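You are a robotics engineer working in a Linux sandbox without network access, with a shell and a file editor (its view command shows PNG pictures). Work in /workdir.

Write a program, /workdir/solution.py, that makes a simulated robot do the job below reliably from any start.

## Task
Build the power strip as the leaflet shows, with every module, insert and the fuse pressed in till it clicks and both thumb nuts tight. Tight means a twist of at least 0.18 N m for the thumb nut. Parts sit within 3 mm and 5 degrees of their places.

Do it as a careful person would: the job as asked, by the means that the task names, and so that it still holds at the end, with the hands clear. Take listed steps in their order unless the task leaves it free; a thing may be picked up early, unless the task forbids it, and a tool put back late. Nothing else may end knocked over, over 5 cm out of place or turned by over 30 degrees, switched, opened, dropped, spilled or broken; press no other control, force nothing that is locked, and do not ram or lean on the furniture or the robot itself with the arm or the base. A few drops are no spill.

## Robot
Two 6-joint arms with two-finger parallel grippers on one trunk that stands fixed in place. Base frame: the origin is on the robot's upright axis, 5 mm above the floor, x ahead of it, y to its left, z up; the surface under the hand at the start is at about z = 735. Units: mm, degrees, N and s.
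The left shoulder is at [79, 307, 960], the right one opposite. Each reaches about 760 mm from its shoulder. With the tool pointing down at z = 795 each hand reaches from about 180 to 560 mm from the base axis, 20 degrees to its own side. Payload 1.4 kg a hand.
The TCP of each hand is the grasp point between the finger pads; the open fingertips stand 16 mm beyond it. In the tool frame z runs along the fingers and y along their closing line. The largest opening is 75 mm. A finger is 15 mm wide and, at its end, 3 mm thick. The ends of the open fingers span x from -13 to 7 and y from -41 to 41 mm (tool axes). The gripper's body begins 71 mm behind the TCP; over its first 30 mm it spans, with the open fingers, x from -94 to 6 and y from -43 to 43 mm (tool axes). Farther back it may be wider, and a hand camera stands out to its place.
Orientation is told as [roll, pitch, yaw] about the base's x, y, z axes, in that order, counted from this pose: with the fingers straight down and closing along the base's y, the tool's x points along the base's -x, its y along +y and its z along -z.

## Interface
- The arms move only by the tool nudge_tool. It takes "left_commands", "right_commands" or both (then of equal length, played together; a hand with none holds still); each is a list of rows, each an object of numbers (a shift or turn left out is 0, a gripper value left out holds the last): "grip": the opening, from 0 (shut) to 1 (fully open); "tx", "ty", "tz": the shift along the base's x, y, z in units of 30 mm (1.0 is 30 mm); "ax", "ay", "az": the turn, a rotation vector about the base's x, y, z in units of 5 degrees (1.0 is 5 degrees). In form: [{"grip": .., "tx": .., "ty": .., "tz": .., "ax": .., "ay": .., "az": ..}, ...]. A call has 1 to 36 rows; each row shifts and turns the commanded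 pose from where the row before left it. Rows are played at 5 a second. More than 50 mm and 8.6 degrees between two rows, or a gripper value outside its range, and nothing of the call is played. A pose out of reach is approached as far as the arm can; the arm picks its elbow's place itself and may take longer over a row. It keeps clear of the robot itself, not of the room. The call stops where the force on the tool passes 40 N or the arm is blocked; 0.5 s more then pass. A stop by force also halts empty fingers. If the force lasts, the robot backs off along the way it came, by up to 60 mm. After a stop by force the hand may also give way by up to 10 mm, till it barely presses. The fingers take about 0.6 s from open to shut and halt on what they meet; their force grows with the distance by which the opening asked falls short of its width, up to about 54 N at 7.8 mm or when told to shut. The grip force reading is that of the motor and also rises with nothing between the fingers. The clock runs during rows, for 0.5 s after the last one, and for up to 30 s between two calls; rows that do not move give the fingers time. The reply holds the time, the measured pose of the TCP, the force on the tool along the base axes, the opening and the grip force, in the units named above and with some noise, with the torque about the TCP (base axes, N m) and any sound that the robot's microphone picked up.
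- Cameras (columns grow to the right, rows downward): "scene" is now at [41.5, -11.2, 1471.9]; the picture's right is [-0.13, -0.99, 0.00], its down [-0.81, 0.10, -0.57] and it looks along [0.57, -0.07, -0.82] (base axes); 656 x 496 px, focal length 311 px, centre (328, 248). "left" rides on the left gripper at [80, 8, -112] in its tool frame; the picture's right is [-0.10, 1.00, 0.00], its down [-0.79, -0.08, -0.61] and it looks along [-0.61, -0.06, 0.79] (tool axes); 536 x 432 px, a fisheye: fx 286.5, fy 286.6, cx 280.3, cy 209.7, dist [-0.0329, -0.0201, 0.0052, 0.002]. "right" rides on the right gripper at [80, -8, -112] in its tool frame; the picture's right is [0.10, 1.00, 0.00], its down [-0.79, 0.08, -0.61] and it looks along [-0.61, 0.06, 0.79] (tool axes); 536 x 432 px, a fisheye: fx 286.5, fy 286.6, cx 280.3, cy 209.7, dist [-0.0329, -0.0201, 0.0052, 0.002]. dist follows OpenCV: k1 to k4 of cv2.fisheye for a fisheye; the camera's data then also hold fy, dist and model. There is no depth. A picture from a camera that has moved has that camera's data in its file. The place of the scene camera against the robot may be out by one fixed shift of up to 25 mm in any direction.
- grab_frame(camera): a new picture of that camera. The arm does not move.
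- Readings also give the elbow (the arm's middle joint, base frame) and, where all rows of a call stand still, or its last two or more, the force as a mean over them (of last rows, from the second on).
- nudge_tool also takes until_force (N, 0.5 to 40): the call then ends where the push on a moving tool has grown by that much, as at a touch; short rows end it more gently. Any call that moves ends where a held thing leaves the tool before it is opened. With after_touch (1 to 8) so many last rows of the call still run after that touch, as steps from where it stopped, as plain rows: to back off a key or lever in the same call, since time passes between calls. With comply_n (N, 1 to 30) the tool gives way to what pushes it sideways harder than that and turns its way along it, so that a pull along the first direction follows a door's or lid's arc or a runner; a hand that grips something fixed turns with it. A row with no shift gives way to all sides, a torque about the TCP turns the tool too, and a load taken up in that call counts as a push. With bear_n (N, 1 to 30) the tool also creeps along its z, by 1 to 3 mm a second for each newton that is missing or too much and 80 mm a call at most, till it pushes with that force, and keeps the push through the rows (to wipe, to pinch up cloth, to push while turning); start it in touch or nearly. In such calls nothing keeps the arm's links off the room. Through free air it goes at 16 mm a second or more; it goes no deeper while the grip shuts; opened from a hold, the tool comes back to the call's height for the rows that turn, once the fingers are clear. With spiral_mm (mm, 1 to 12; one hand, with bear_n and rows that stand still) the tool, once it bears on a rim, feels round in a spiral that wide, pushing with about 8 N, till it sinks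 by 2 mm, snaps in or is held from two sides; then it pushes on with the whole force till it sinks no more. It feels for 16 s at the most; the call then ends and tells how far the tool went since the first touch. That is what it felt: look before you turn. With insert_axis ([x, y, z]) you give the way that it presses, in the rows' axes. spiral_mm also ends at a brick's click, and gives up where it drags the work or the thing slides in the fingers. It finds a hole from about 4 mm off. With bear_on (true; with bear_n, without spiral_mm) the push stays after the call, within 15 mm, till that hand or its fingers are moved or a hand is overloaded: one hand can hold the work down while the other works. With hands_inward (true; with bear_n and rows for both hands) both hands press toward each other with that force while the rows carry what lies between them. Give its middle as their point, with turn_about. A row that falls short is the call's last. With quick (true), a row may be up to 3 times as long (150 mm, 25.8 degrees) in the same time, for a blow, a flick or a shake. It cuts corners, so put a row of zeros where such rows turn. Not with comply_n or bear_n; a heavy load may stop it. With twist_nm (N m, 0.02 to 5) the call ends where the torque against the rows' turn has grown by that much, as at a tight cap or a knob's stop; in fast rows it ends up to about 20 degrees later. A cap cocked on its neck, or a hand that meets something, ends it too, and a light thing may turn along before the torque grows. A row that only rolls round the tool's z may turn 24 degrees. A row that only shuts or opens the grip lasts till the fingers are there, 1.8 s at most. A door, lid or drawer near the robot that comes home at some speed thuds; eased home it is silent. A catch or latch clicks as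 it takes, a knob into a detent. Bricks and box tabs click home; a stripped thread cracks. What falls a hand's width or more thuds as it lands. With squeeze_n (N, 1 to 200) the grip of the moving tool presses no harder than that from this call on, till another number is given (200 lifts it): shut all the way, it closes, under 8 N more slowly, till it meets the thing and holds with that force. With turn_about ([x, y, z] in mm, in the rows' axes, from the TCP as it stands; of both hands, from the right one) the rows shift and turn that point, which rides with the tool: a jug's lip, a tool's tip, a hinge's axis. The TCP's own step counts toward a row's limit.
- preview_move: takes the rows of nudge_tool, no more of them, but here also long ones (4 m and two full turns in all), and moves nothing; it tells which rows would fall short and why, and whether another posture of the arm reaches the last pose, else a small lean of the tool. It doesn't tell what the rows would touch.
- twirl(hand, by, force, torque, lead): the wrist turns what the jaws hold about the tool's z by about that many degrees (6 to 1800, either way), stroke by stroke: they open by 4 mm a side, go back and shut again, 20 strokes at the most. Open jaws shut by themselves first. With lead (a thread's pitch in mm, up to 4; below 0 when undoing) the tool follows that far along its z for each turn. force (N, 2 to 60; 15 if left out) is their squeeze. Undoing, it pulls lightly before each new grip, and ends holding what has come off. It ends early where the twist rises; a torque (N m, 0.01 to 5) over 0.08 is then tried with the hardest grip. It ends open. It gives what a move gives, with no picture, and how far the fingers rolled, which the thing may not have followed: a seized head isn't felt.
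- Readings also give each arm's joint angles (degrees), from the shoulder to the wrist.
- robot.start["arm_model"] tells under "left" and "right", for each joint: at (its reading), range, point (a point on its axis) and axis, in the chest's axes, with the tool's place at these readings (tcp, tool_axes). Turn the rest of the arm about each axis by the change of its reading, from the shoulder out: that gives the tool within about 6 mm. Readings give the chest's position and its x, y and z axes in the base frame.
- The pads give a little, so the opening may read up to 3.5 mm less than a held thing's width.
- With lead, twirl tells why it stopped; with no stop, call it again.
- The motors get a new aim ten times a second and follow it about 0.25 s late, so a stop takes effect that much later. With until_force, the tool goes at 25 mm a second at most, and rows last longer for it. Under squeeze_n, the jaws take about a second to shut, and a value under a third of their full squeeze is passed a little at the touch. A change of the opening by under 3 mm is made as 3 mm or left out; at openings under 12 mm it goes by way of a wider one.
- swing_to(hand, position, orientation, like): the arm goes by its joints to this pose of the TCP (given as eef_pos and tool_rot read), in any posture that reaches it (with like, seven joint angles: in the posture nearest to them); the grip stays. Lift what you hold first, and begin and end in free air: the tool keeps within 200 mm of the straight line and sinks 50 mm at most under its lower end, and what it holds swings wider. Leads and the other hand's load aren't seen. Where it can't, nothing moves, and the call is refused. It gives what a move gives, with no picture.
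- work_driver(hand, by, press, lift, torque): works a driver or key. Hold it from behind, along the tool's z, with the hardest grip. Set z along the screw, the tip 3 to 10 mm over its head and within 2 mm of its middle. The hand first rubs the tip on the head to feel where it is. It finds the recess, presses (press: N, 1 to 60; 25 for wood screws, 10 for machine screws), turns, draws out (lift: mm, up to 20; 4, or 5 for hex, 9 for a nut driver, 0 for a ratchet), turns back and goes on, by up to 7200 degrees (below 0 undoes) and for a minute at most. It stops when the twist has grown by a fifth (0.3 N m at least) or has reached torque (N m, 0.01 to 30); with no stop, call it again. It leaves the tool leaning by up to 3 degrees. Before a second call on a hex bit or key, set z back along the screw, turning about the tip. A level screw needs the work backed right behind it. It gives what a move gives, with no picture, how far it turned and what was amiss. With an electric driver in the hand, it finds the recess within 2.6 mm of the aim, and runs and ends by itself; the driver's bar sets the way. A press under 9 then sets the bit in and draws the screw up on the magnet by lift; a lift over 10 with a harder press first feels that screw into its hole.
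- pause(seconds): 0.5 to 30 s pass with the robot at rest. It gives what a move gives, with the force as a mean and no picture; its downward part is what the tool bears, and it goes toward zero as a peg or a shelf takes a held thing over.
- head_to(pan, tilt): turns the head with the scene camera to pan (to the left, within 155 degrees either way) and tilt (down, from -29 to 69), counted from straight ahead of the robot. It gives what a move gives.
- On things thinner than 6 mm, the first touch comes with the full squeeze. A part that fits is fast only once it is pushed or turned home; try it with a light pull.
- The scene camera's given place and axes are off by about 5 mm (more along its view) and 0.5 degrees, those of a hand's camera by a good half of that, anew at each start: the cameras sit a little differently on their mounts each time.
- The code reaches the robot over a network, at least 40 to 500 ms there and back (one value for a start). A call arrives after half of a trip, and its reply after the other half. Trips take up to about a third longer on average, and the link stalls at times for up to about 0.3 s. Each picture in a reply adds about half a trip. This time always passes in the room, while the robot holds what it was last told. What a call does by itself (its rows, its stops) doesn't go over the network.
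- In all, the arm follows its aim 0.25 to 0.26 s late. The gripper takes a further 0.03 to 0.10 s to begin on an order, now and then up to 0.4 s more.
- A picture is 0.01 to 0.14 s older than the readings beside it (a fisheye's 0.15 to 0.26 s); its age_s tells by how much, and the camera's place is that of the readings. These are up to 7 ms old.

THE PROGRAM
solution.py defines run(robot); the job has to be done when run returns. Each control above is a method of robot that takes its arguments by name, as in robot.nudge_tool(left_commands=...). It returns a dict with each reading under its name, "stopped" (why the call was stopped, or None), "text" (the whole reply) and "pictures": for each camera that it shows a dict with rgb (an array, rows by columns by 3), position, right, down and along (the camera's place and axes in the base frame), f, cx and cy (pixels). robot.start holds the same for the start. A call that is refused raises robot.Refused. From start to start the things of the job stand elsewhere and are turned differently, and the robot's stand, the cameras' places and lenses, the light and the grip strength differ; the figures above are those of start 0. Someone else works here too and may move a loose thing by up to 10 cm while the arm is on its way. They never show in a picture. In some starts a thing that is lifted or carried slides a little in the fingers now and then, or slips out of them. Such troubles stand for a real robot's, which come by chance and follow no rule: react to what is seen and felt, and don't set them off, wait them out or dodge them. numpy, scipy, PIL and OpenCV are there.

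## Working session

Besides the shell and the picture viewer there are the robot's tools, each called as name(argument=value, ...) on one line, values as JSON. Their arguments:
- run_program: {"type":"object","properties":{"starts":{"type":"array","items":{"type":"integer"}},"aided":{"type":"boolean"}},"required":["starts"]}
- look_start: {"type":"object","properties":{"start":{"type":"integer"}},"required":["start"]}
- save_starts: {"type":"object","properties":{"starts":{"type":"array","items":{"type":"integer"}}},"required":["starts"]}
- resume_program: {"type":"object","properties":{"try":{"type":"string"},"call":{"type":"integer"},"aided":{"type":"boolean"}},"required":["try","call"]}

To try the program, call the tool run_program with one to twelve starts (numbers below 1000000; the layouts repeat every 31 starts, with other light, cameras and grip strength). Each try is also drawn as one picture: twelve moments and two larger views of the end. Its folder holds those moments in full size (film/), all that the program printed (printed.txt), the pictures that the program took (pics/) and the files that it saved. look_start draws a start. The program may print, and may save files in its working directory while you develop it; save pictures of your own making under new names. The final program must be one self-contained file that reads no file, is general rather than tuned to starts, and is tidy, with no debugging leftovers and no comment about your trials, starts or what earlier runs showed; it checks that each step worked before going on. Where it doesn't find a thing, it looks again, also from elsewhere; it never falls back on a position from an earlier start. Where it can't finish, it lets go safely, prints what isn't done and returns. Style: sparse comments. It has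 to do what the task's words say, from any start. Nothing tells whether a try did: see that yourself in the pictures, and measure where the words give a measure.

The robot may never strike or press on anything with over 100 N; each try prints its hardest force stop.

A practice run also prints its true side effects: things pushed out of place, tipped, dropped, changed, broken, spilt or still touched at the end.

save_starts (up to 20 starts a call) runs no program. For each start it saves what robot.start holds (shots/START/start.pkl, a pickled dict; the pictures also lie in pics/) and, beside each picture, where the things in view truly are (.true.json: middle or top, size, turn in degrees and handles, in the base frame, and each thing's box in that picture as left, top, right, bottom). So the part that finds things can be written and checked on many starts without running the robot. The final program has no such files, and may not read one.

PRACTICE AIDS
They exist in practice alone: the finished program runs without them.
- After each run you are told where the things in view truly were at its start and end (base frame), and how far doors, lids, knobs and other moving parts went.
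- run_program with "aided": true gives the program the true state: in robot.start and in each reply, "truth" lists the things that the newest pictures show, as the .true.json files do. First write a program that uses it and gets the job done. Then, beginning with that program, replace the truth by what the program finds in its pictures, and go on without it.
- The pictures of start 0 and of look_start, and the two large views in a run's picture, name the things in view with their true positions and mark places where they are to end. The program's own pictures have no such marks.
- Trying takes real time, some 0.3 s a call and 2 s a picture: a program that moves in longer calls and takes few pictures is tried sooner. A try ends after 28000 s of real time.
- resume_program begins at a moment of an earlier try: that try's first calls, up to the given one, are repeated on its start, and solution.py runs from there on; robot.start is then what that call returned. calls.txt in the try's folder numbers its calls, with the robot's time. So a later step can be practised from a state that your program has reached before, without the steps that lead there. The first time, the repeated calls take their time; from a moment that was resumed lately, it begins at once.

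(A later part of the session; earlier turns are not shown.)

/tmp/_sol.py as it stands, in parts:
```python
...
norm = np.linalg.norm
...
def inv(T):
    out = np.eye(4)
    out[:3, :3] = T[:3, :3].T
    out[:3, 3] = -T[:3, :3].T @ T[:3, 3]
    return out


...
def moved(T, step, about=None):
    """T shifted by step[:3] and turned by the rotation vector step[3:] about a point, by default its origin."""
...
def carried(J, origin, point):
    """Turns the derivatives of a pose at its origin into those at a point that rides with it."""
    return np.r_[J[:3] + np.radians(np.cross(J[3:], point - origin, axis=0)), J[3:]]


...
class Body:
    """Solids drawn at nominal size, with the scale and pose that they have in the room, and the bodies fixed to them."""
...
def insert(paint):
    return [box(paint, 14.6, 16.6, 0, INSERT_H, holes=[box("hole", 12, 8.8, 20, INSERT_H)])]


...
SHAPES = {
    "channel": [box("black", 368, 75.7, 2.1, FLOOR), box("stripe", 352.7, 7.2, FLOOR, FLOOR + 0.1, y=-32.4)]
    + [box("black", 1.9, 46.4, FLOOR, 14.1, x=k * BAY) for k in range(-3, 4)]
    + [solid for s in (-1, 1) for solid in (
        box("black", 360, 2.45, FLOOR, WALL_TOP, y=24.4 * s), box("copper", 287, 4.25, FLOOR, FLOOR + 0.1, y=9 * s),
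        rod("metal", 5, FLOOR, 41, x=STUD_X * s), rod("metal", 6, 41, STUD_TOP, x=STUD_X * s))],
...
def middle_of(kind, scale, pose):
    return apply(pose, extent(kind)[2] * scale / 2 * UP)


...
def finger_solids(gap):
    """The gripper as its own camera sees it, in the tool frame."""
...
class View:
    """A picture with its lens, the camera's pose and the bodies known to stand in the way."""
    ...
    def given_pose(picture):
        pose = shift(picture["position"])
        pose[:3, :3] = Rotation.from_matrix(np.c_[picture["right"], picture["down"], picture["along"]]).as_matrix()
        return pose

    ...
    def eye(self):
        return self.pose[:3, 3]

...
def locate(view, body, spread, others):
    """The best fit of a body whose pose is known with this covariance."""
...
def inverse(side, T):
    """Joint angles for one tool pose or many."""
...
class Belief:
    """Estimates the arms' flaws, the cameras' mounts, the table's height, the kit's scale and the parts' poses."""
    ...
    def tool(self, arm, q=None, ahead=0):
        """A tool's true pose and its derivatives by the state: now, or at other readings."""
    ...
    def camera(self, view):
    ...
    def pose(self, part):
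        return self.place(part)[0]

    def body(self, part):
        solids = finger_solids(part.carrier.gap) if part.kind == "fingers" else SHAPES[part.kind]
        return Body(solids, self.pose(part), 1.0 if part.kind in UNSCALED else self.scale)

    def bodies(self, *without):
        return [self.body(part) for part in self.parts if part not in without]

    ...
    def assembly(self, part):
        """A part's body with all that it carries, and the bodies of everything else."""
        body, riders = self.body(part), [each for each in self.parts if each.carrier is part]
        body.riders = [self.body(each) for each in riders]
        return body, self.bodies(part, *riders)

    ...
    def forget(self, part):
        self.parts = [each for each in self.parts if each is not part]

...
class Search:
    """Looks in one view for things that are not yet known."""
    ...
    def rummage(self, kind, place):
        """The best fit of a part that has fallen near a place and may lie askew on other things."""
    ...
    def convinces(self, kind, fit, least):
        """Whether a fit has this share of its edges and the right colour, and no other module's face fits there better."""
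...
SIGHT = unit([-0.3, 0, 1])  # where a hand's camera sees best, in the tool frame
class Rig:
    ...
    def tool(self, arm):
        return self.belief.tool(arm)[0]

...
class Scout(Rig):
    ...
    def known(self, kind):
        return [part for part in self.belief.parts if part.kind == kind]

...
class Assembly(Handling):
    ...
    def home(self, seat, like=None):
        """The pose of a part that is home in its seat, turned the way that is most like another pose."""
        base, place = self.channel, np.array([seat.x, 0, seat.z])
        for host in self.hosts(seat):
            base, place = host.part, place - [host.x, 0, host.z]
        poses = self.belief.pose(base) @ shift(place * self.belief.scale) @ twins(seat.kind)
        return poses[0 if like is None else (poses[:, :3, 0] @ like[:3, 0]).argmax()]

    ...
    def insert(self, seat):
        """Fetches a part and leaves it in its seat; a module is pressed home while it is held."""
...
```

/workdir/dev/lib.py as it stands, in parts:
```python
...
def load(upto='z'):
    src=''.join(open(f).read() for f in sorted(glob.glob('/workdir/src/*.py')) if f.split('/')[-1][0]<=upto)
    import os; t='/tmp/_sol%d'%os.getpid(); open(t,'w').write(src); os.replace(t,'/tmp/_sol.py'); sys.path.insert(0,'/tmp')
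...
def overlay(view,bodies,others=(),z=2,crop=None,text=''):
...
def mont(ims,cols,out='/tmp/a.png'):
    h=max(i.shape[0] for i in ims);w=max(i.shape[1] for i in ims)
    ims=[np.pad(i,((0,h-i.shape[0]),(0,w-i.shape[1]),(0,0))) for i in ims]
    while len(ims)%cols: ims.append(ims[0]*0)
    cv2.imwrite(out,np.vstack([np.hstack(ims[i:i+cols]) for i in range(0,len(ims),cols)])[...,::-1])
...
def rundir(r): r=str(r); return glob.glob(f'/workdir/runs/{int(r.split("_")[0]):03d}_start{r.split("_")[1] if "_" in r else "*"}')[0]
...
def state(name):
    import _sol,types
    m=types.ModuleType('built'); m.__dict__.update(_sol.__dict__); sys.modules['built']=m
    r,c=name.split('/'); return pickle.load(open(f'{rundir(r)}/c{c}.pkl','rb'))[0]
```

View /tmp/a.png

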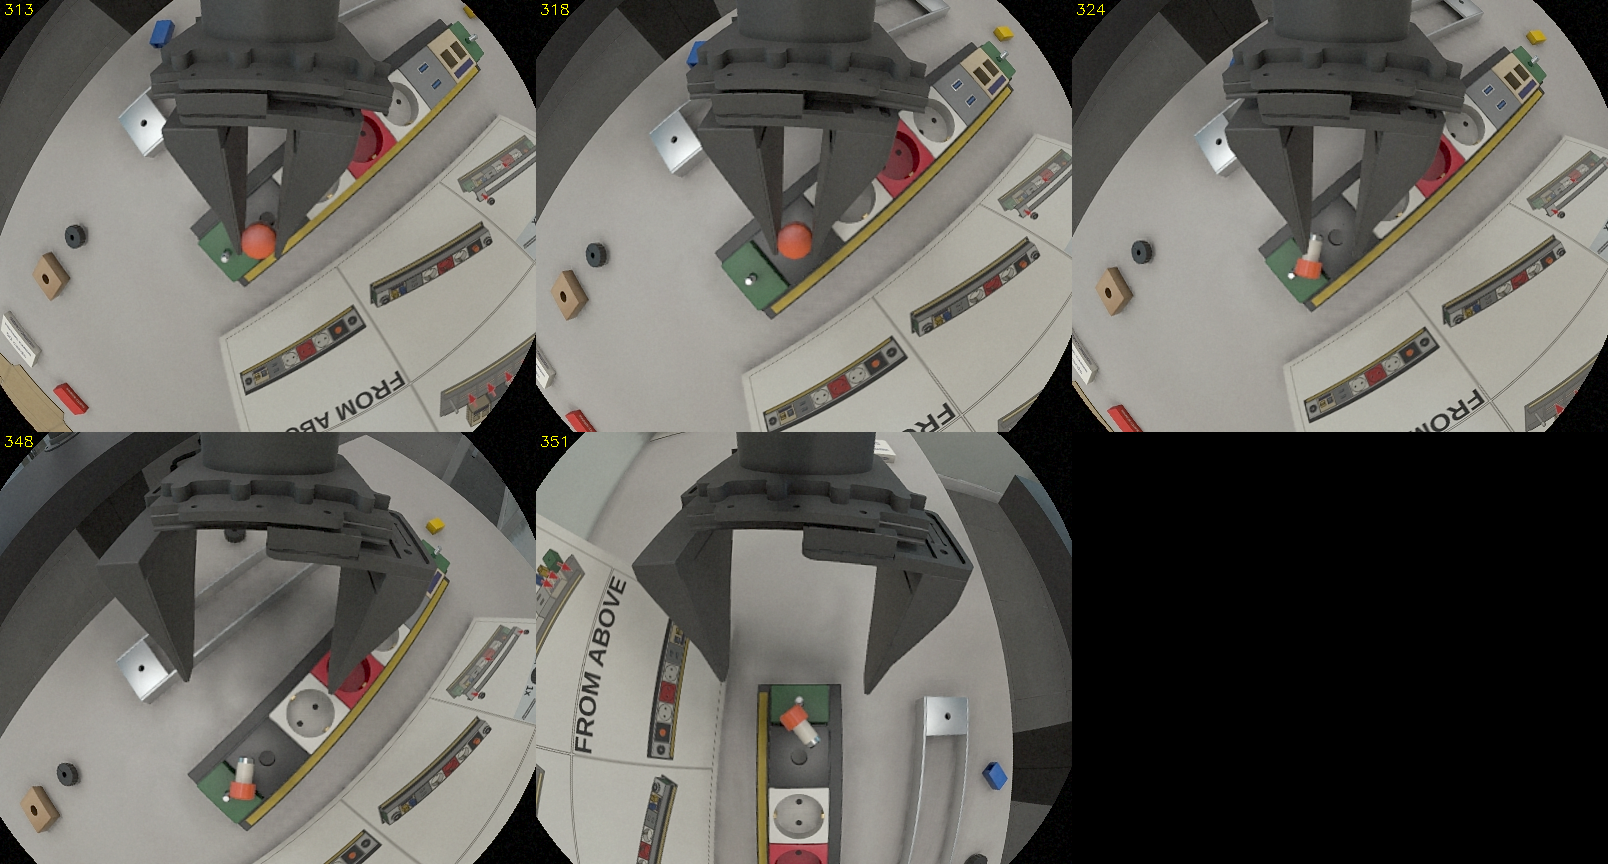

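```bash
cd /workdir && cat src/f_belief.py src/d_vision.py; cat runs/058_start155/pics/348_*.json; sed -n 310,350p runs/058_start155/calls.txt | cut -c1-150
```

```text
# ---------------------------------------------------------------- what is known, as one Kalman filter

# What sets an arm's true joint angles apart from its readings, each with its usual value and deviation.
FLAWS = {
    "zeros": (0, [2, 0.5, 0.5, 3.5, 2.2, 2]),
    "base": ([0, 0, 0, 0, -0.7, 0], [4, 3, 3.5, 0.3, 0.25, 0.5]),
    "cap": (8.6, [0.6]),    # the most by which the base's flaw shows in a joint
    "flex": ([0.04, 0.035, 0.03, 0.32, 0.45, 0.45], [0.02, 0.015, 0.015, 0.1, 0.12, 0.15]),     # degrees per N m
    "play": ([0.17, 0.09, 0.09, 0.08, 0.12, 0.04], [0.03] * 6),
    "drift": (0, [0.45, 0.45, 0.45, 0.08, 0.08, 0.08]),
    "mount": (0, [2.5, 2.5, 2.5, 0.3, 0.3, 0.3]),
}
OFFSETTING = np.zeros((6, 6))   # the base's flaw tends to make up for the zeros
OFFSETTING[[0, 2, 1, 5, 5], [3, 3, 4, 4, 0]] = 3.6, -1, 1.3, 0.3, -1
SLIDE = np.array([2, 0.1, 2, 0.3, 4, 0.3])     # the ways in which a part can move between the fingers
LYING = np.array([3, 3, 0.02, 0.02, 0.02, 3])  # on the table
LEANING = np.array([3, 3, 6, 7, 7, 6])         # and on other things


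@dataclass(eq=False)
class Part:
    kind: str
    local: np.ndarray = None    # pose on its carrier
    carrier: object = None      # an arm, another part, or None for the table
    slots: slice = None
    unsure: bool = False        # it may lie the other way round


class Belief:
    """Estimates the arms' flaws, the cameras' mounts, the table's height, the kit's scale and the parts' poses."""

    def __init__(self, start, arms):
        self.x, self.P, self.parts = np.zeros(0), np.zeros((0, 0)), []
        self.slots = {"table": self.add([10], 738), "scale": self.add([0.05], 1), "scene": self.add([14] * 3 + [0.5] * 3)}
        self.mounts, self.postures = {}, {arm: arm.q for arm in arms}
        for arm in arms:
            self.mounts[arm] = inv(arm.pose) @ View.given_pose(start["pictures"][arm.name])
            self.slots[arm] = {name: self.add(sigmas, usual) for name, (usual, sigmas) in FLAWS.items()}

    def add(self, sigmas, values=0):
        first = len(self.x)
        self.x = np.r_[self.x, np.zeros(len(sigmas)) + values]
        self.P = block_diag(self.P, np.diag(np.square(sigmas)))
        return slice(first, len(self.x))

    @property
    def table(self):
        return self.x[self.slots["table"]][0]

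    @property
    def scale(self):
        return self.x[self.slots["scale"]][0]

    def error(self, arm, q, ahead=0):
        """How far the true joint angles lie from readings, with the aims so far ahead; and the terms that make it up."""
        zeros, base, cap, flex, play = (self.x[slots] for slots in list(self.slots[arm].values())[:5])
        load = weight(arm.side, q) - SPRING * ahead
        slack = np.tanh(load / 0.15)
        J = jacobian(arm.side, q, np.zeros(3))
        lever = shoulder(arm.side) - frames(arm.side, q)[-1][..., :3, 3]
        J[..., :3, :] += np.radians(np.cross(J[..., 3:, :], lever[..., None], axis=-2))
        gain = np.linalg.inv(J)
        bend = gain @ (base + OFFSETTING @ zeros)
        share = np.minimum(1, cap / np.abs(bend).max(-1, keepdims=True))
        return zeros + share * bend + flex * load + play * slack, (gain, bend, share, load, slack)

    def tool(self, arm, q=None, ahead=0):
        """A tool's true pose and its derivatives by the state: now, or at other readings."""
        q, ahead = (arm.q, arm.aim - arm.q) if q is None else (q, ahead)
        error, (gain, bend, share, load, slack) = self.error(arm, q, ahead)
        j = np.abs(bend).argmax()
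        capped = (share < 1) * bend[:, None] / bend[j]
        gain = share * (gain - capped * gain[j])
        slots, J, joints = self.slots[arm], np.zeros((6, len(self.x))), jacobian(arm.side, q + error, np.zeros(3))
        effects = np.eye(6) + gain @ OFFSETTING, gain, capped * np.sign(bend[j]), np.diag(load), np.diag(slack)
        for name, slope in zip(FLAWS, effects):
            J[:, slots[name]] = joints @ slope
        J[:, slots["drift"]] = np.eye(6)
        return moved(frames(arm.side, q + error)[-1], self.x[slots["drift"]]), J

    def joints(self, arm, goal, ahead=0):
        """The readings at which the tool truly has this pose."""
        return self.readings(arm, inverse(arm.side, moved(goal, -self.x[self.slots[arm]["drift"]])), ahead)

    def readings(self, arm, true, ahead=0, rounds=6):
        q = true
        for _ in range(rounds):
            q = true - self.error(arm, np.clip(q, LOWEST, HIGHEST), ahead)[0]
        return q

    def camera(self, view):
        if view.arm is None:
            J = np.zeros((6, len(self.x)))
            J[:, self.slots["scene"]] = np.eye(6)
            return moved(view.given, self.x[self.slots["scene"]]), J
        (tool, J), slots = self.tool(view.arm), self.slots[view.arm]["mount"]
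        pose = tool @ moved(self.mounts[view.arm], self.x[slots])
        J = carried(J, tool[:3, 3], pose[:3, 3])
        J[:, slots] = np.kron(np.eye(2), tool[:3, :3])
        return pose, J

    def base(self, carrier):
        """A carrier's pose, its derivatives, and along which axes places on it grow with the kit's scale."""
        if isinstance(carrier, Arm):
            return *self.tool(carrier), np.zeros(3)
        if carrier is not None:
            return *self.place(carrier), np.ones(3)
        J = np.zeros((6, len(self.x)))
        J[2, self.slots["table"]] = 1
        return shift(0, 0, self.table), J, UP

    def place(self, part):
        base, J, grows = self.base(part.carrier)
        reach = part.local[:3, 3] * grows
        pose = base @ shift(reach * (self.scale - 1)) @ part.local
        J = carried(J, base[:3, 3], pose[:3, 3])
        J[:3, self.slots["scale"]] += (base[:3, :3] @ reach)[:, None]
        if part.slots:
            J[:, part.slots] = np.kron(np.eye(2), base[:3, :3])
        return pose, J

    def pose(self, part):
        return self.place(part)[0]

    def body(self, part):
        solids = finger_solids(part.carrier.gap) if part.kind == "fingers" else SHAPES[part.kind]
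        return Body(solids, self.pose(part), 1.0 if part.kind in UNSCALED else self.scale)

    def bodies(self, *without):
        return [self.body(part) for part in self.parts if part not in without]

    def occupied(self, point):
        """Whether a point lies well inside one of the small parts."""
        return any(norm(middle_of(part.kind, self.scale, self.pose(part)) - point) < extent(part.kind).min() / 2
                   for part in self.parts if extent(part.kind).max() < 100)

    def assembly(self, part):
        """A part's body with all that it carries, and the bodies of everything else."""
        body, riders = self.body(part), [each for each in self.parts if each.carrier is part]
        body.riders = [self.body(each) for each in riders]
        return body, self.bodies(part, *riders)

    def put(self, part, carrier, pose, sigmas):
        """Starts a part's estimate afresh at a pose in the room; the doubts are along the carrier's axes."""
        if part.slots is None:
            part.slots = self.add(sigmas)
        if part not in self.parts:
            self.parts.append(part)
        base, _, grows = self.base(carrier)
        part.carrier, part.local = carrier, inv(base) @ pose
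        part.local[:3, 3] /= 1 + grows * (self.scale - 1)
        self.P[part.slots], self.P[:, part.slots] = 0, 0
        self.P[part.slots, part.slots] = np.diag(np.square(sigmas))

    def forget(self, part):
        self.parts = [each for each in self.parts if each is not part]

    def age(self, arm):
        """What the arm's model leaves unexplained changes as the arm moves on, most of all when it is stretched."""
        slots, kept = self.slots[arm]["drift"], np.exp(-np.sqrt(np.abs(arm.q - self.postures[arm]).max() / 60))
        gain, bend = self.error(arm, arm.q)[1][:2]
        stretch = np.clip((np.abs(bend) + 5 * norm(gain[:, :3], axis=1)).max() / FLAWS["cap"][0] - 0.8, 0, 1)
        self.x[slots] *= kept
        self.P[slots] *= kept
        self.P[:, slots] *= kept
        self.P[slots, slots] += np.diag(FLAWS["drift"][1] + stretch * np.array([5, 5, 1.5, 0, 0, 0.4])) ** 2 * (1 - kept ** 2)
        self.postures[arm] = arm.q

    def orient(self, view):
        """Brings a view's pose up to date and gives its derivatives."""
        view.pose, J = self.camera(view)
        view.screens = [self.body(Part("fingers", np.eye(4), view.arm))] if view.arm else []
        return J

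    def expect(self, view, part):
        """The derivatives of where a part seems to be in a view."""
        Jc, (pose, J) = self.orient(view), self.place(part)
        H = J - carried(Jc, view.eye, pose[:3, 3])
        if part.kind == "fingers":
            view.screens = []
        if part.kind not in UNSCALED:
            H[:3, self.slots["scale"]] -= (pose[:3, 3] - view.eye)[:, None] / self.scale
        return H

    def measure(self, view, part, least, doubts=()):
        """Fits a part where it is expected and, if this share of its edges is there, learns from the fit.

        Unless it fits well, the doubts are added, and stay if they make it fit clearly better."""
        H, (body, others), best = self.expect(view, part), self.assembly(part), None
        ray = np.r_[body.pose[:3, 3] - view.eye, 0, 0, 0] * 0.3 / np.ptp(body.bounds(), axis=0).max()    # sizes are a little off
        plenty, fewest = (0.86, 150) if part.kind == "channel" else (least + 0.1, 15)
        for factor, handicap in ((0, 0), (1, 0.05), (4, 0.08)):
            P = self.P.copy()
            for slots, sigmas in doubts:
                P[slots, slots] += np.diag(sigmas) ** 2 * factor ** 2
            S = H @ P @ H.T + np.diag([0.05] * 3 + [0.02] * 3) ** 2 + np.outer(ray, ray)
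            fit = locate(view, body, S, others)
            step = offset(body.pose, fit.pose)
            score = fit.share - handicap - (step @ np.linalg.solve(S, step) > 40)
            if not best or score > best[0]:
                best = score, fit, P, S, step
            if score > plenty or not doubts or fit.expected < fewest:
                break
        score, fit, P, S, step = best
        fit.good = score >= least
        if fit.good:
            link = P @ H.T
            self.x += link @ np.linalg.solve(S, step)
            P -= link @ np.linalg.solve(np.eye(6) + fit.info @ S, fit.info) @ link.T
            self.P = (P + P.T) / 2
            for each in self.parts:
                each.local, self.x[each.slots] = moved(each.local, self.x[each.slots]), 0
        return fit

    def anchor(self, view, channel, least=0.66):
        """Learns from the channel, even if it has been shoved or the arm is far off. Each part on it blurs the fit."""
        doubts = [(self.slots[view.arm][name], factor * np.array(FLAWS[name][1]))
                  for name, factor in (("zeros", 0.05), ("base", 0.12), ("drift", 4))]
        least -= 0.01 * sum(part.carrier is channel for part in self.parts)
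        return self.measure(view, channel, least, [*doubts, (channel.slots, [2, 2, 0, 0, 0, 0.7])])

    def verify(self, view, part):
        """Learns from a part, even if it has slid a little."""
        lying = [(part.slots, LYING), (self.slots[view.arm]["drift"], [0.7, 0.7, 1.5, 0, 0, 0])]
        return self.measure(view, part, 0.62, {view.arm: [(part.slots, SLIDE)], None: lying}.get(part.carrier, ()))

    def review(self, view, part, again=True):
        """Turns a loose part another way round if it then fits better; gives by how much the best way wins."""
        self.orient(view)
        body, others = self.assembly(part)
        flat = body.pose[2, 3] < resting(part.kind, self.scale, body.pose, self.table + 4)[2, 3]

        def laid(pose):
            return resting(part.kind, self.scale, pose, self.table) if flat else pose

        fits = [refine(view, body.at(laid(pose)), stiffness([3, 3, 1, 0.3, 0.3, 2]), others, (4, 2))
                for pose in lookalikes(part.kind, self.scale, body.pose, part.unsure)]
        *_, second, best = sorted([Fit(None, 99), *fits], key=lambda fit: fit.merit)
        if best.merit > fits[0].merit + 2 + 0.03 * min(best.expected, 120) and best.share > 0.6:
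            self.put(part, None, laid(best.pose), LYING if flat else LEANING / 2)
            self.measure(view, part, 0.6)
            if again:
                return self.review(view, part, False)
        return best.merit - second.merit


# ---------------------------------------------------------------- vision

OPPONENT = np.array([[0.33, 0.34, 0.33], [0.6, -0.6, 0.0], [0.3, 0.3, -0.6]], np.float32)


def sample(image, uv):
    flat = np.nan_to_num(uv.reshape(-1, 2), nan=-9).astype(np.float32)
    padded = np.resize(flat, (len(flat) // 1024 + 1, 1024, 2))
    out = cv2.remap(image, padded, None, cv2.INTER_LINEAR, borderMode=cv2.BORDER_REPLICATE)
    return out.reshape((-1,) + image.shape[2:])[:len(flat)].reshape(uv.shape[:-1] + image.shape[2:])


class View:
    """A picture with its lens, the camera's pose and the bodies known to stand in the way."""

    def __init__(self, picture, arm=None):
        self.rgb = np.asarray(picture["rgb"], np.float32)
        self.focal = np.array([picture["f"], picture.get("fy", picture["f"])])
        self.centre = np.array([picture["cx"], picture["cy"]]) - 0.5
        self.dist = picture.get("dist")
        self.arm, self.screens = arm, []
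        self.pose = self.given = self.given_pose(picture)
        self.tones = cv2.GaussianBlur(self.rgb @ OPPONENT.T, (0, 0), 0.7)

    @staticmethod
    def given_pose(picture):
        pose = shift(picture["position"])
        pose[:3, :3] = Rotation.from_matrix(np.c_[picture["right"], picture["down"], picture["along"]]).as_matrix()
        return pose

    @property
    def eye(self):
        return self.pose[:3, 3]

    def bend(self, theta):
        return 1 + np.polyval(np.r_[self.dist[::-1], 0], theta * theta)

    def project(self, points):
        p = apply(inv(self.pose), points)
        if self.dist is None:
            return p[..., :2] / np.maximum(p[..., 2:], 1) * self.focal + self.centre
        r = np.hypot(p[..., 0], p[..., 1]) + 1e-9
        theta = np.minimum(np.arctan2(r, p[..., 2]), 1.5)
        return p[..., :2] * (theta * self.bend(theta) / r)[..., None] * self.focal + self.centre

    def rays(self, uv):
        p = (np.asarray(uv, float) - self.centre) / self.focal
        r = norm(p, axis=-1, keepdims=True) + 1e-9
        theta = np.arctan(r)
        for _ in range(0 if self.dist is None else 6):
            theta = r / self.bend(theta)
        return np.concatenate([p / r * np.sin(theta), np.cos(theta)], -1) @ self.pose[:3, :3].T

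    def on_plane(self, uv, z):
        rays = self.rays(uv)
        return self.eye + rays * (z - self.eye[2]) / np.minimum(rays[..., 2:], -1e-3)

    def shows(self, uv, border=5):
        inside = ((uv > border) & (uv < np.array(self.rgb.shape[1::-1]) - 1 - border)).all(-1)
        if self.dist is not None:
            inside &= norm((uv - self.centre) / self.focal, axis=-1) < 0.99 - border / self.focal[0]
        return inside


class Outline:
    """The edges of a body that a view should show, with the step of colour expected across each."""

    def __init__(self, view, body, others=(), pitch=3.0):
        lo, hi = body.bounds()
        nearest = np.clip(apply(inv(body.pose), view.eye), lo, hi)
        distance = norm(apply(body.pose, nearest) - view.eye) + 15
        spacing = pitch * distance / view.focal[0]
        points, tangents = body.edges(view.eye, spacing)
        uv, across = self.lay(view, body.pose, points, tangents)
        apart = norm(view.project(apply(body.pose, points + spacing * tangents)) - uv, axis=1) / pitch
        keep = view.shows(uv) & (np.diff(np.cumsum(np.minimum(1.3 * apart, 1)) // 1, prepend=0) > 0)
        points, tangents, uv, across = points[keep], tangents[keep], uv[keep], across[keep]
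        reach = norm(apply(body.pose, points) - view.eye, axis=1)
        steps = np.array([0, -0.4, 0.4, -2.0, 2.0, -5.0, 5.0])
        rays = view.rays(uv + steps[:, None, None] * across).reshape(-1, 3)
        depth, normal, paint, owner = (a.reshape((7, len(uv)) + a.shape[1:])
                                       for a in cast([body, *others, *view.screens], view.eye, rays))
        depth = np.minimum(depth, 1e4)
        tone = PAINT_RGB[paint] * (0.8 + 0.2 * normal[..., 2:]) @ OPPONENT.T

        def differ(i, j):
            return (paint[i] != paint[j]) | ((normal[i] * normal[j]).sum(1) < 0.7)

        step, wide = tone[2] - tone[1], tone[4] - tone[3]
        strong = np.minimum(norm(wide, axis=1), norm(step, axis=1)) > 0.165 * (tone[1] + tone[2])[:, 0]
        shaded = (paint[1] == paint[2]) & (paint[1] != METAL) & (np.abs(normal[1, :, 2] - normal[2, :, 2]) > 0.7)
        shaded &= reach > 210    # nearer things lie in the hand's shadow
        cliff = np.abs(depth[1] - depth[2]) > 0.08 * reach
        keep = (depth[0] > reach - 0.6) & (differ(1, 2) | cliff) & ~((paint == FINGER) & (owner > 0)).any(0)
        keep &= norm(tone[3] - tone[1], axis=1) + norm(tone[4] - tone[2], axis=1) < 0.7 * norm(step, axis=1) + 8
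        keep &= strong | ~(differ(1, 3) | differ(2, 4))
        self.points, self.tangents = points[keep], tangents[keep]
        self.expected = (unit(step) * (strong | shaded)[:, None])[keep]
        self.faintest = np.where(strong, 2.0, 1.0)[keep]
        self.weight = np.where(strong, 1.0, 0.45)[keep]
        if body.solids is SHAPES["cover"]:      # its long rails don't tell where it ends
            self.weight *= np.where(np.abs(self.tangents[:, 0]) < 0.99, 2.5, 0.8)
        self.slack = np.hypot(0.8, 0.45 * view.focal[0] / reach)[keep]

    @staticmethod
    def lay(view, pose, points, tangents):
        uv = view.project(apply(pose, points))
        along = unit(view.project(apply(pose, points + 0.2 * tangents)) - uv)
        return uv, along[..., ::-1] * [1, -1]

    def profile(self, view, uv, across, steps):
        """Edge strength (about 1 is the faintest that counts) at so many pixels beside each point."""
        spots = uv[:, None] + steps[:, None] * across[:, None]
        along, d = across[:, None, ::-1] * [1.2, -1.2], 0.7 * across[:, None]
        before, after = (sum(sample(view.tones, spots + k * along + s * d) for k in (-1, 0, 1)) / 3 for s in (-1, 1))
        strength = norm(after - before, axis=-1)
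        agreement = ((after - before) * self.expected[:, None]).sum(-1)
        known = self.expected.any(1)[:, None]
        strength = np.where(known, np.clip(2 * agreement, 0, strength), strength)
        level = (after + before)[..., 0].mean(1, keepdims=True) / 2
        return strength / ((1.2 + 0.008 * level) * self.faintest[:, None])

    def match(self, view, pose, radius):
        """For each point: its place and normal in the picture, how far off the edge is, and how clear."""
        uv, across = self.lay(view, pose, self.points, self.tangents)
        steps = np.arange(-radius - 0.5, radius + 0.51, 0.5)
        s = self.profile(view, uv, across, steps)
        a, b, c = s[:, :-2], s[:, 1:-1], s[:, 2:]
        merit = np.where((b >= a) & (b > c), b / (b + 3), 0) * np.exp(-0.6 * (steps[1:-1] / radius) ** 2)
        i, j = np.arange(len(uv)), merit.argmax(1)
        a, b, c = a[i, j], b[i, j], c[i, j]
        gap = steps[j + 1] + 0.25 * (a - c) / np.minimum(a - 2 * b + c, -1e-6)
        clear = np.where(merit[i, j] > 0, np.clip(b - 0.6, 0, 1.2) / 1.2, 0)
        return uv, across, np.where(clear > 0, gap, 0), clear


@dataclass
class Fit:
    pose: np.ndarray
    expected: float = 0.0       # how many edge points should show
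    count: float = 0.0          # how many were found
    info: np.ndarray = None     # inverse covariance of a step of the pose, from the picture alone
    good: bool = False
    colour: float = 0.0

    @property
    def share(self):
        return self.count / max(self.expected, 12)

    @property
    def merit(self):
        return self.count - 0.7 * (self.expected - self.count)


def stiffness(sigmas, axes=None):
    """Inverse covariance of a step, from deviations along and about the given axes."""
    B = np.kron(np.eye(2), np.eye(3) if axes is None else axes[:3, :3])
    return B @ np.diag(1 / np.square(np.asarray(sigmas, float))) @ B.T


def refine(view, body, prior, others=(), radii=(5, 3, 2), anchor=None):
    """Moves a body until its edges lie on those of the picture; the prior ties it to the anchor pose."""
    pose, anchor = body.pose, body.pose if anchor is None else anchor
    fit = Fit(pose)
    for radius in radii:
        outline = Outline(view, body.at(pose), others)
        if len(outline.points) < 6:
            return Fit(pose)
        trust = min(1.0, 30 / outline.weight.sum())
        for _ in range(2):
            uv, across, gap, clear = outline.match(view, pose, radius)
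            goal = uv + across * gap[:, None]
            for tolerance in (0.5 * radius, 0.3 * radius, 0.2 * radius):
                world = apply(pose, outline.points)
                here = view.project(world)
                miss = ((goal - here) * across).sum(1)
                pull = np.stack([((view.project(world + 0.1 * e) - here) * across).sum(1) * 10 for e in np.eye(3)], 1)
                J = np.c_[pull, np.radians(np.cross(world - pose[:3, 3], pull))]
                w = trust * outline.weight * clear / (1 + (miss / tolerance) ** 2) ** 2
                info = J.T @ (J * w[:, None])
                pose = moved(pose, np.linalg.solve(info + prior, J.T @ (w * miss) + prior @ offset(pose, anchor)))
        fit = Fit(pose, outline.weight.sum(), outline.weight @ (clear * (np.abs(miss) < outline.slack)), info)
    return fit


def sweep(view, body, span, others=(), heights=(0,), turns=(0,), grain=2.2):
    """Slides a body over a square of places, in steps of so many pixels; gives the best pose and its score."""
    outline = Outline(view, body, others, pitch=4.0)
    if len(outline.points) < 8:
        return body.pose, 0.0
    pick = np.linspace(0, len(outline.points) - 1, min(len(outline.points), 120)).astype(int)
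    expected, weight, known = outline.expected[pick], outline.weight[pick], outline.expected[pick].any(1)
    middle = np.median(apply(body.pose, outline.points[pick]), axis=0)
    step = max(grain * norm(middle - view.eye) / view.focal[0], span / 14)
    line = np.arange(-int(span / step), int(span / step) + 1) * step
    shifts = np.array([(x, y, z) for x in line for y in line for z in heights], np.float32)
    reach = 0.8 * step * view.focal[0] / norm(middle - view.eye)
    best = body.pose, 0.0
    for a in turns:
        pose = moved(body.pose, np.array([0, 0, 0, 0, 0, a]), middle)
        _, across = outline.lay(view, pose, outline.points[pick], outline.tangents[pick])
        uv = view.project(apply(pose, outline.points[pick]) + shifts[:, None])
        before, after = sample(view.tones, uv - reach * across), sample(view.tones, uv + reach * across)
        strength = norm(after - before, axis=-1)
        strength = np.where(known, np.clip(2 * ((after - before) * expected).sum(-1), 0, strength), strength)
        strength /= (3 + 0.012 * (after + before)[..., 0]) * outline.faintest[pick] ** 1.6
        score = (strength ** 2 / (1 + strength ** 2) * view.shows(uv, 3)) @ weight / weight.sum()
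        if score.max() > best[1]:
            best = shift(shifts[score.argmax()]) @ pose, score.max()
    return best


def locate(view, body, spread, others):
    """The best fit of a body whose pose is known with this covariance."""
    outline = Outline(view, body, others)
    if outline.weight.sum() < 8:
        return Fit(body.pose)
    middle = np.median(apply(body.pose, outline.points), axis=0)
    lever = carried(np.eye(6), body.pose[:3, 3], middle)
    doubt = np.sqrt(np.diag(lever @ spread @ lever.T))
    pixels = doubt[:3].max() * view.focal[0] / norm(middle - view.eye)

    def from_(start, radii):
        return refine(view, body.at(start), np.linalg.inv(spread), others, radii, body.pose)

    fits = [from_(body.pose, (5, 3, 2) if pixels > 1.2 else (3, 2))]
    if pixels > 2.5 and fits[0].share < 0.9:
        heights, turns = (np.array([0, -1.5, 1.5])[:1 + 2 * (d > small)] * d for d, small in ((doubt[2], 4), (doubt[5], 1)))
        fits.append(from_(sweep(view, body, 3 * doubt[:3].max(), others, heights, turns)[0], (7, 5, 3, 2)))
        for hop in np.random.default_rng(0).multivariate_normal(np.zeros(6), spread, 2 + 4 * (pixels > 6)):
            best = max(fits, key=lambda fit: fit.merit)
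            fits.append(from_(moved(best.pose, hop * min(3 / pixels, 0.7)), (7, 4, 3, 2)))
    return max(fits, key=lambda fit: fit.merit)


{"position": [501.0, -168.7, 992.5], "right": [-0.7908, -0.6078, 0.0719], "down": [-0.5555, 0.762, 0.3329], "along": [-0.2571, 0.2233, -0.9402], "f": 286.5, "cx": 280.3, "cy": 209.7, "fy": 286.6, "dist": [-0.0329, -0.0201, 0.0052, 0.002], "model": "fisheye", "age_s": 0.185}310 767.6 s nudge_tool
311 767.8 s grab_frame
312 772.1 s nudge_tool
313 772.3 s grab_frame
314 776.7 s nudge_tool
315 776.9 s grab_frame
316 780.8 s nudge_tool
317 781.0 s grab_frame
318 786.6 s nudge_tool
319 787.5 s swing_to
320 789.0 s head_to
321 789.2 s grab_frame
322 791.2 s head_to
323 791.4 s grab_frame
324 796.5 s nudge_tool
325 796.6 s grab_frame
326 800.6 s nudge_tool
327 800.8 s grab_frame
328 808.4 s nudge_tool
329 808.6 s grab_frame
330 816.2 s nudge_tool
331 816.4 s grab_frame
332 824.9 s nudge_tool
333 825.1 s grab_frame
334 830.7 s nudge_tool
335 830.9 s grab_frame
336 836.8 s nudge_tool
337 837.0 s grab_frame
338 849.8 s nudge_tool
339 851.5 s nudge_tool
340 851.6 s grab_frame
341 861.4 s nudge_tool
342 862.9 s nudge_tool
343 863.0 s grab_frame
344 871.6 s nudge_tool
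345 871.8 s grab_frame
346 879.5 s nudge_tool
347 879.6 s grab_frame
348 889.3 s nudge_tool
349 889.5 s grab_frame
350 894.8 s nudge_tool
```

```bash
cd /workdir && cat src/c_parts.py; ls runs/059_start155/*.pkl; grep CHECK runs/059_start155/log.txt
```

```text
# ---------------------------------------------------------------- the kit, at nominal size
# Each part has its origin under its middle. On the strip x runs from the fuse to the data module,
# and the yellow stripe lies towards -y.

FLOOR, WALL_TOP, STUD_TOP, STUD_X, BAY = 6.0, 19.4, 55.6, 162.0, 48.0
MODULE_H, BLOCK_H, INSERT_H, NUT_H, COVER_H = 36.0, 30.0, 29.0, 15.0, 20.7
PLATE, PLATE_LENGTH, POCKET_X = 4.0, 35.5, 11.15


def module(paint, *holes):
    return [box(paint, 47, 45, 11, MODULE_H, holes=holes), box(paint, 44.8, 44.9, 0, 11)]


def mains(paint):
    return module(paint, rod(paint, 38.7, 20, MODULE_H)) + [rod("hole", 4.9, 20, 20.1, x=x) for x in (-9.6, 9.6)]


def insert(paint):
    return [box(paint, 14.6, 16.6, 0, INSERT_H, holes=[box("hole", 12, 8.8, 20, INSERT_H)])]


def drawing(x, y, slant):
    corners = [(x + u, y + v + slant * u, z) for z in (0.1, 0) for u, v in ((-59, -12), (59, -12), (59, 12), (-59, 12))]
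    return wedge("dark", corners, [(0, 1), (1, 2), (2, 3), (3, 0)])


SHAPES = {
    "channel": [box("black", 368, 75.7, 2.1, FLOOR), box("stripe", 352.7, 7.2, FLOOR, FLOOR + 0.1, y=-32.4)]
    + [box("black", 1.9, 46.4, FLOOR, 14.1, x=k * BAY) for k in range(-3, 4)]
    + [solid for s in (-1, 1) for solid in (
        box("black", 360, 2.45, FLOOR, WALL_TOP, y=24.4 * s), box("copper", 287, 4.25, FLOOR, FLOOR + 0.1, y=9 * s),
        rod("metal", 5, FLOOR, 41, x=STUD_X * s), rod("metal", 6, 41, STUD_TOP, x=STUD_X * s))],
    "cover": [solid for s in (-1, 1) for solid in (
        box("metal", 360, 2.2, 0, COVER_H, y=24.9 * s),
        box("metal", PLATE_LENGTH, 47.6, COVER_H - PLATE, COVER_H, x=162.25 * s,
            holes=[rod("hole", 6.9, COVER_H - PLATE, COVER_H, x=STUD_X * s)]))],
    "fuse module": module("dark", rod("hole", 12.6, 16, MODULE_H)),
    "white module": mains("white"),
    "red module": mains("red"),
    "charger": module("grey") + [box("slot", 12.6, 4.8, MODULE_H, MODULE_H + 0.1, y=y) for y in (-9.1, 9.1)],
    "data module": module("beige", *(box("beige", 15.4, 17.4, 20, MODULE_H, x=POCKET_X * s) for s in (-1, 1)))
    + [box("label", 38.6, 7, MODULE_H, MODULE_H + 0.2, y=-16.1)],
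    "end block": [box("green", 30, 45, 0, BLOCK_H, holes=[rod("hole", 6.8, 0, BLOCK_H)])],
    "blue insert": insert("blue"),
    "yellow insert": insert("yellow"),
    "fuse": [rod("orange", 17.5, 20.3, 31.4), rod("cream", 12, 5.1, 20.3), rod("metal", 11.4, 0.4, 5.1)],
    "nut": [rod("dark", 24.9, 5, NUT_H, holes=[rod("dark", 6, 5, NUT_H)]), rod("dark", 13, 0, 5)],
    "leaflet": [box("metal", 420, 300, -4, 0, y=159), drawing(135.5, 71.5, 0), drawing(0, 78, -0.25),
                drawing(-134, 197, -0.25), rod("dark", 22, 0, 0.1, x=-121, y=133)],
}
UNSCALED, ROUND = ("fingers", "leaflet"), ("fuse", "nut")
MODULES = ("fuse module", "white module", "red module", "white module", "charger", "data module")
LEAFLET_LEAN = 60
YAWS = turn(2, np.arange(0, 360, 15))


def extent(kind):
    return np.ptp(Body(SHAPES[kind], None).corners(), axis=0)


def twins(kind):
    """The turns that leave a part as it is."""
    return turn(2, np.arange(0, 360, 15 if kind in ROUND else 360 if kind in ("data module", "channel") else 180))


def rests(kind, scale):
    """The ways in which a part can lie with its middle over the origin: upright, on its sides, upside down."""
    if kind in ("channel", "cover"):
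        return [np.eye(4)]
    sides = [turn(1, 81 if kind == "fuse" else 90)] + ([] if kind in ROUND else [turn(0, 90), turn(1, -90), turn(0, -90)])
    tilts = [np.eye(4), *sides, turn(1, 180)][:3 if kind == "end block" else None]
    corners = Body(SHAPES[kind], None, scale).corners()
    poses = [tilt @ shift(0, 0, -extent(kind)[2] * scale / 2) for tilt in tilts]
    return [raised(pose, -apply(pose, corners)[:, 2].min()) for pose in poses]


def resting(kind, scale, pose, level):
    """The nearest pose in which a part lies on a level surface."""
    poses = [pose]
    if kind == "end block":     # it is the same either way up
        poses = [*pose @ twins(kind), *pose @ shift(0, 0, BLOCK_H * scale) @ turn(1, 180) @ twins(kind)]
    pose, rest = max(itertools.product(poses, rests(kind, scale)), key=lambda pair: round(pair[0][2, :3] @ pair[1][2, :3], 3))
    stand = pose @ inv(rest)
    return shift(*stand[:2, 3], level) @ turn(2, bearing(stand[:3, 0])) @ rest


def lookalikes(kind, scale, pose, overturned=False):
    """A part's pose, then the others that it is easily mistaken for."""
    size, middle = extent(kind), shift(0, 0, extent(kind)[2] * scale / 2)
    if kind == "cover":
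        return pose @ shift(np.outer([0, -1, 1], [PLATE_LENGTH * scale, 0, 0]))
    flips = turn(1, (0, 90 if kind == "end block" else 180))[:1 + (overturned or pose[2, 2] < 0.9)]
    spins = turn(2, np.arange(0, 360 / len(twins(kind)), 90 if np.ptp(size[:2]) < 3 else 180))
    return pose @ middle @ (flips[:, None] @ spins).reshape(-1, 4, 4) @ inv(middle)


def middle_of(kind, scale, pose):
    return apply(pose, extent(kind)[2] * scale / 2 * UP)


def tumbles(kind, scale):
    """The ways in which a part can lie askew over the origin, a module with its face up."""
    leans = [np.eye(4)] + [yaw @ turn(1, lean) @ yaw.T for lean in (18, 36) for yaw in YAWS[::72 // lean]]
    poses = []
    for rest in rests(kind, scale)[:1 if kind in MODULES else None:1 + (kind == "nut")]:
        middle = shift(middle_of(kind, scale, rest))
        yaws = YAWS[:len(YAWS) // (len(twins(kind)) if abs(rest[2, 2]) > 0.9 else 1 if kind in ROUND else 2)]
        poses += [middle @ lean @ yaws @ inv(middle) @ rest for lean in leans]
    return np.concatenate(poses)


def finger_solids(gap):
    """The gripper as its own camera sees it, in the tool frame."""
    tip = [(7, 0, 16), (7, 2.5, 16), (-5, 0, 16), (-5, 2.5, 16), (7, 0.3, -9), (7, 7, -9), (-26, 0.3, -9), (-26, 7, -9)]
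    root = tip[4:] + [(7, 27, -51), (7, 27, -71), (7, 3, -71), (-60, 1, -49), (-94, 1, -62), (-94, 27, -62), (-94, 1, -71)]
    solids = [wedge("finger", list(itertools.product((-94, 8), (-45, 45), (-200, -63))))]
    for s in (-1, 1):
        for corners, lines in ((tip, [(0, 1), (0, 2), (1, 5), (2, 6)]), (root, [])):
            solids.append(wedge("finger", [(x, s * (gap / 2 + y), z) for x, y, z in corners], lines))
    return solids


runs/059_start155/c104.pkl
runs/059_start155/c126.pkl
runs/059_start155/c146.pkl
runs/059_start155/c179.pkl
runs/059_start155/c202.pkl
runs/059_start155/c223.pkl
runs/059_start155/c243.pkl
runs/059_start155/c274.pkl
runs/059_start155/c312.pkl
runs/059_start155/c362.pkl
runs/059_start155/c412.pkl
runs/059_start155/moves.pkl
runs/059_start155/start.pkl
== CHECKPOINT 104 survey 204s cpu 50
== CHECKPOINT 126 fuse module 243s cpu 51
== CHECKPOINT 146 white module 286s cpu 54
== CHECKPOINT 179 red module 354s cpu 61
== CHECKPOINT 202 white module 409s cpu 63
== CHECKPOINT 223 charger 460s cpu 64
== CHECKPOINT 243 data module 518s cpu 68
== CHECKPOINT 274 end block 639s cpu 71
== CHECKPOINT 312 end block 719s cpu 82
== CHECKPOINT 362 fuse 805s cpu 86
== CHECKPOINT 412 blue insert 899s cpu 104
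== CHECKPOINT 412 end 899s cpu 104
```

```bash
cd /workdir && export OMP_NUM_THREADS=1; cat > dev/rv.py <<'EOF'
# realview: a picture of a real run, posed against another run's belief
import sys,json; sys.path.insert(0,'/workdir/dev')
from lib import *
def realview(run,n,job,gap=75):
    f=glob.glob(f'{rundir(run)}/pics/{n:03d}_*.png')[0]; pic=json.load(open(f[:-3]+'json')); pic['rgb']=cv2.imread(f)[...,::-1]
    arm=job.arms['right' in f]; v=View(pic,arm); B=job.belief; body,others=B.assembly(job.channel)
    M=moved(B.mounts[arm],B.x[B.slots[arm]['mount']])
    def screens(): v.screens=[Body(finger_solids(gap),v.pose@inv(M))]
    screens(); L=carried(np.eye(6),v.eye,body.pose[:3,3]); best=None
    # start from the other run's arm model
    arm.q=arm.aim=inverse(arm.side,v.given@inv(B.mounts[arm])); arm.gap=gap; v.pose=Belief.camera(B,v)[0]; screens()
    for sig in ([10,10,6,2,2,2],[3,3,3,1,1,1]):
        fit=locate(v,body,L@np.diag(np.square(sig))@L.T,others); v.pose=body.pose@inv(fit.pose)@v.pose; screens()
    v.fixed=v.pose; print('channel fit %.2f'%fit.share)
    def orient(view): return np.zeros((6,len(B.x)))
    B.orient=orient
    return v
EOF
cat > /tmp/t.py <<'EOF'
import sys; sys.path.insert(0,'/workdir/dev')
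from rv import *
job=state('59_155/312'); B=job.belief
fuse=job.known('fuse')[0]; B.forget(fuse); t=job.home(job.seats[8])[:3,3]; print(t,B.table,B.scale)
ims=[]
for n in map(int,sys.argv[1:]):
    v=realview('58_155',n,job); S=Search(B,v); t0=time.time(); f=S.rummage('fuse',t)
    print(n,S.convinces('fuse',f,0.78),'share %.2f n %.0f col %.2f'%(f.share,f.count,f.colour),middle_of('fuse',B.scale,f.pose),'%.0fs'%(time.time()-t0))
    ims.append(overlay(v,[Body(SHAPES['fuse'],f.pose,B.scale)],B.bodies(),z=5,crop=90,text=str(n)))
    ims.append(overlay(v,[B.assembly(job.channel)[0]],z=1))
mont(ims,4)
EOF
ls runs/058_start155/pics | grep -E '^3[2-9].*png' | tr '\n' ' '; python3 /tmp/t.py 348 351 354 356
```

```text
324_right.png 326_right.png 328_right.png 336_scene.png 339_right.png 346_scene.png 348_right.png 351_right.png 355_scene.png 357_right.png 359_right.png 361_right.png 363_right.png 367_scene.png 369_scene.png 371_right.png 373_right.png 375_right.png 377_right.png 379_right.png 381_right.png 384_right.png 387_right.png 390_right.png 392_right.png 394_right.png 397_right.png [ 498.54 -180.53  755.93] 733.4871937806363 1.022218891095692
channel fit 0.82
348 True share 0.94 n 47 col 0.95 [ 493.13 -204.12  776.46] 3s
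channel fit 0.88
351 True share 0.90 n 54 col 0.98 [ 492.89 -202.68  776.42] 3sTraceback (most recent call last):
  File "/tmp/t.py", line 7, in <module>
    v=realview('58_155',n,job); S=Search(B,v); t0=time.time(); f=S.rummage('fuse',t)
  File "/workdir/dev/rv.py", line 5, in realview
    f=glob.glob(f'{rundir(run)}/pics/{n:03d}_*.png')[0]; pic=json.load(open(f[:-3]+'json')); pic['rgb']=cv2.imread(f)[...,::-1]
      ~~~~~~~~~~~~~~~~~~~~~~~~~~~~~~~~~~~~~~~~~~~~~~^^^
IndexError: list index out of range
```

```bash
cd /workdir && export OMP_NUM_THREADS=1; cat > /tmp/t2.py <<'EOF'
import sys; sys.path.insert(0,'/workdir/dev')
from rv import *
job=state('59_155/312'); B=job.belief
fuse=job.known('fuse')[0]; B.forget(fuse); ims=[]
for f in sorted(glob.glob(rundir('58_155')+'/pics/[345]??_[rl]*.json')):
    n=int(f.split('/')[-1][:3])
    if n<355 or n>500: continue
    p=json.load(open(f)); T=View.given_pose(p); arm=job.arms['right' in f]; tool=T@inv(B.mounts[arm]); t=T[:3,3]+250*tool[:3,:3]@SIGHT
    if norm(t[:2]-[492,-203])>200: continue
    v=realview('58_155',n,job); S=Search(B,v); t0=time.time(); f=S.rummage('fuse',t)
    print(n,t,S.convinces('fuse',f,0.78),'share %.2f n %.0f col %.2f'%(f.share,f.count,f.colour),middle_of('fuse',B.scale,f.pose),'%.0fs'%(time.time()-t0))
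    ims.append(overlay(v,[Body(SHAPES['fuse'],f.pose,B.scale)],B.bodies(),z=1,text=str(n)))
mont(ims,3)
EOF
python3 /tmp/t2.py
```

```text
channel fit 0.80
384 [ 444.3  -360.53  745.66] True share 0.93 n 12 col 0.82 [ 497.84 -202.25  761.2 ] 2s
channel fit 0.93
392 [ 446.61 -142.45  742.94] False share 1.00 n 15 col 0.02 [529.77 -98.97 748.49] 3s
channel fit 0.88
394 [ 659.17 -144.3   740.46] False share 0.50 n 37 col 0.01 [ 517.54 -183.    880.11] 8s
channel fit 0.79
457 [ 444.2  -361.11  745.09] False share 0.75 n 9 col 0.80 [ 501.22 -201.97  759.17] 2s
channel fit 0.93
465 [ 446.34 -142.82  742.32] False share 1.00 n 16 col 0.02 [527.75 -99.56 753.14] 2s
channel fit 0.88
467 [ 660.08 -144.02  741.34] False share 0.54 n 71 col -0.00 [ 501.3  -164.57  884.06] 8s
```

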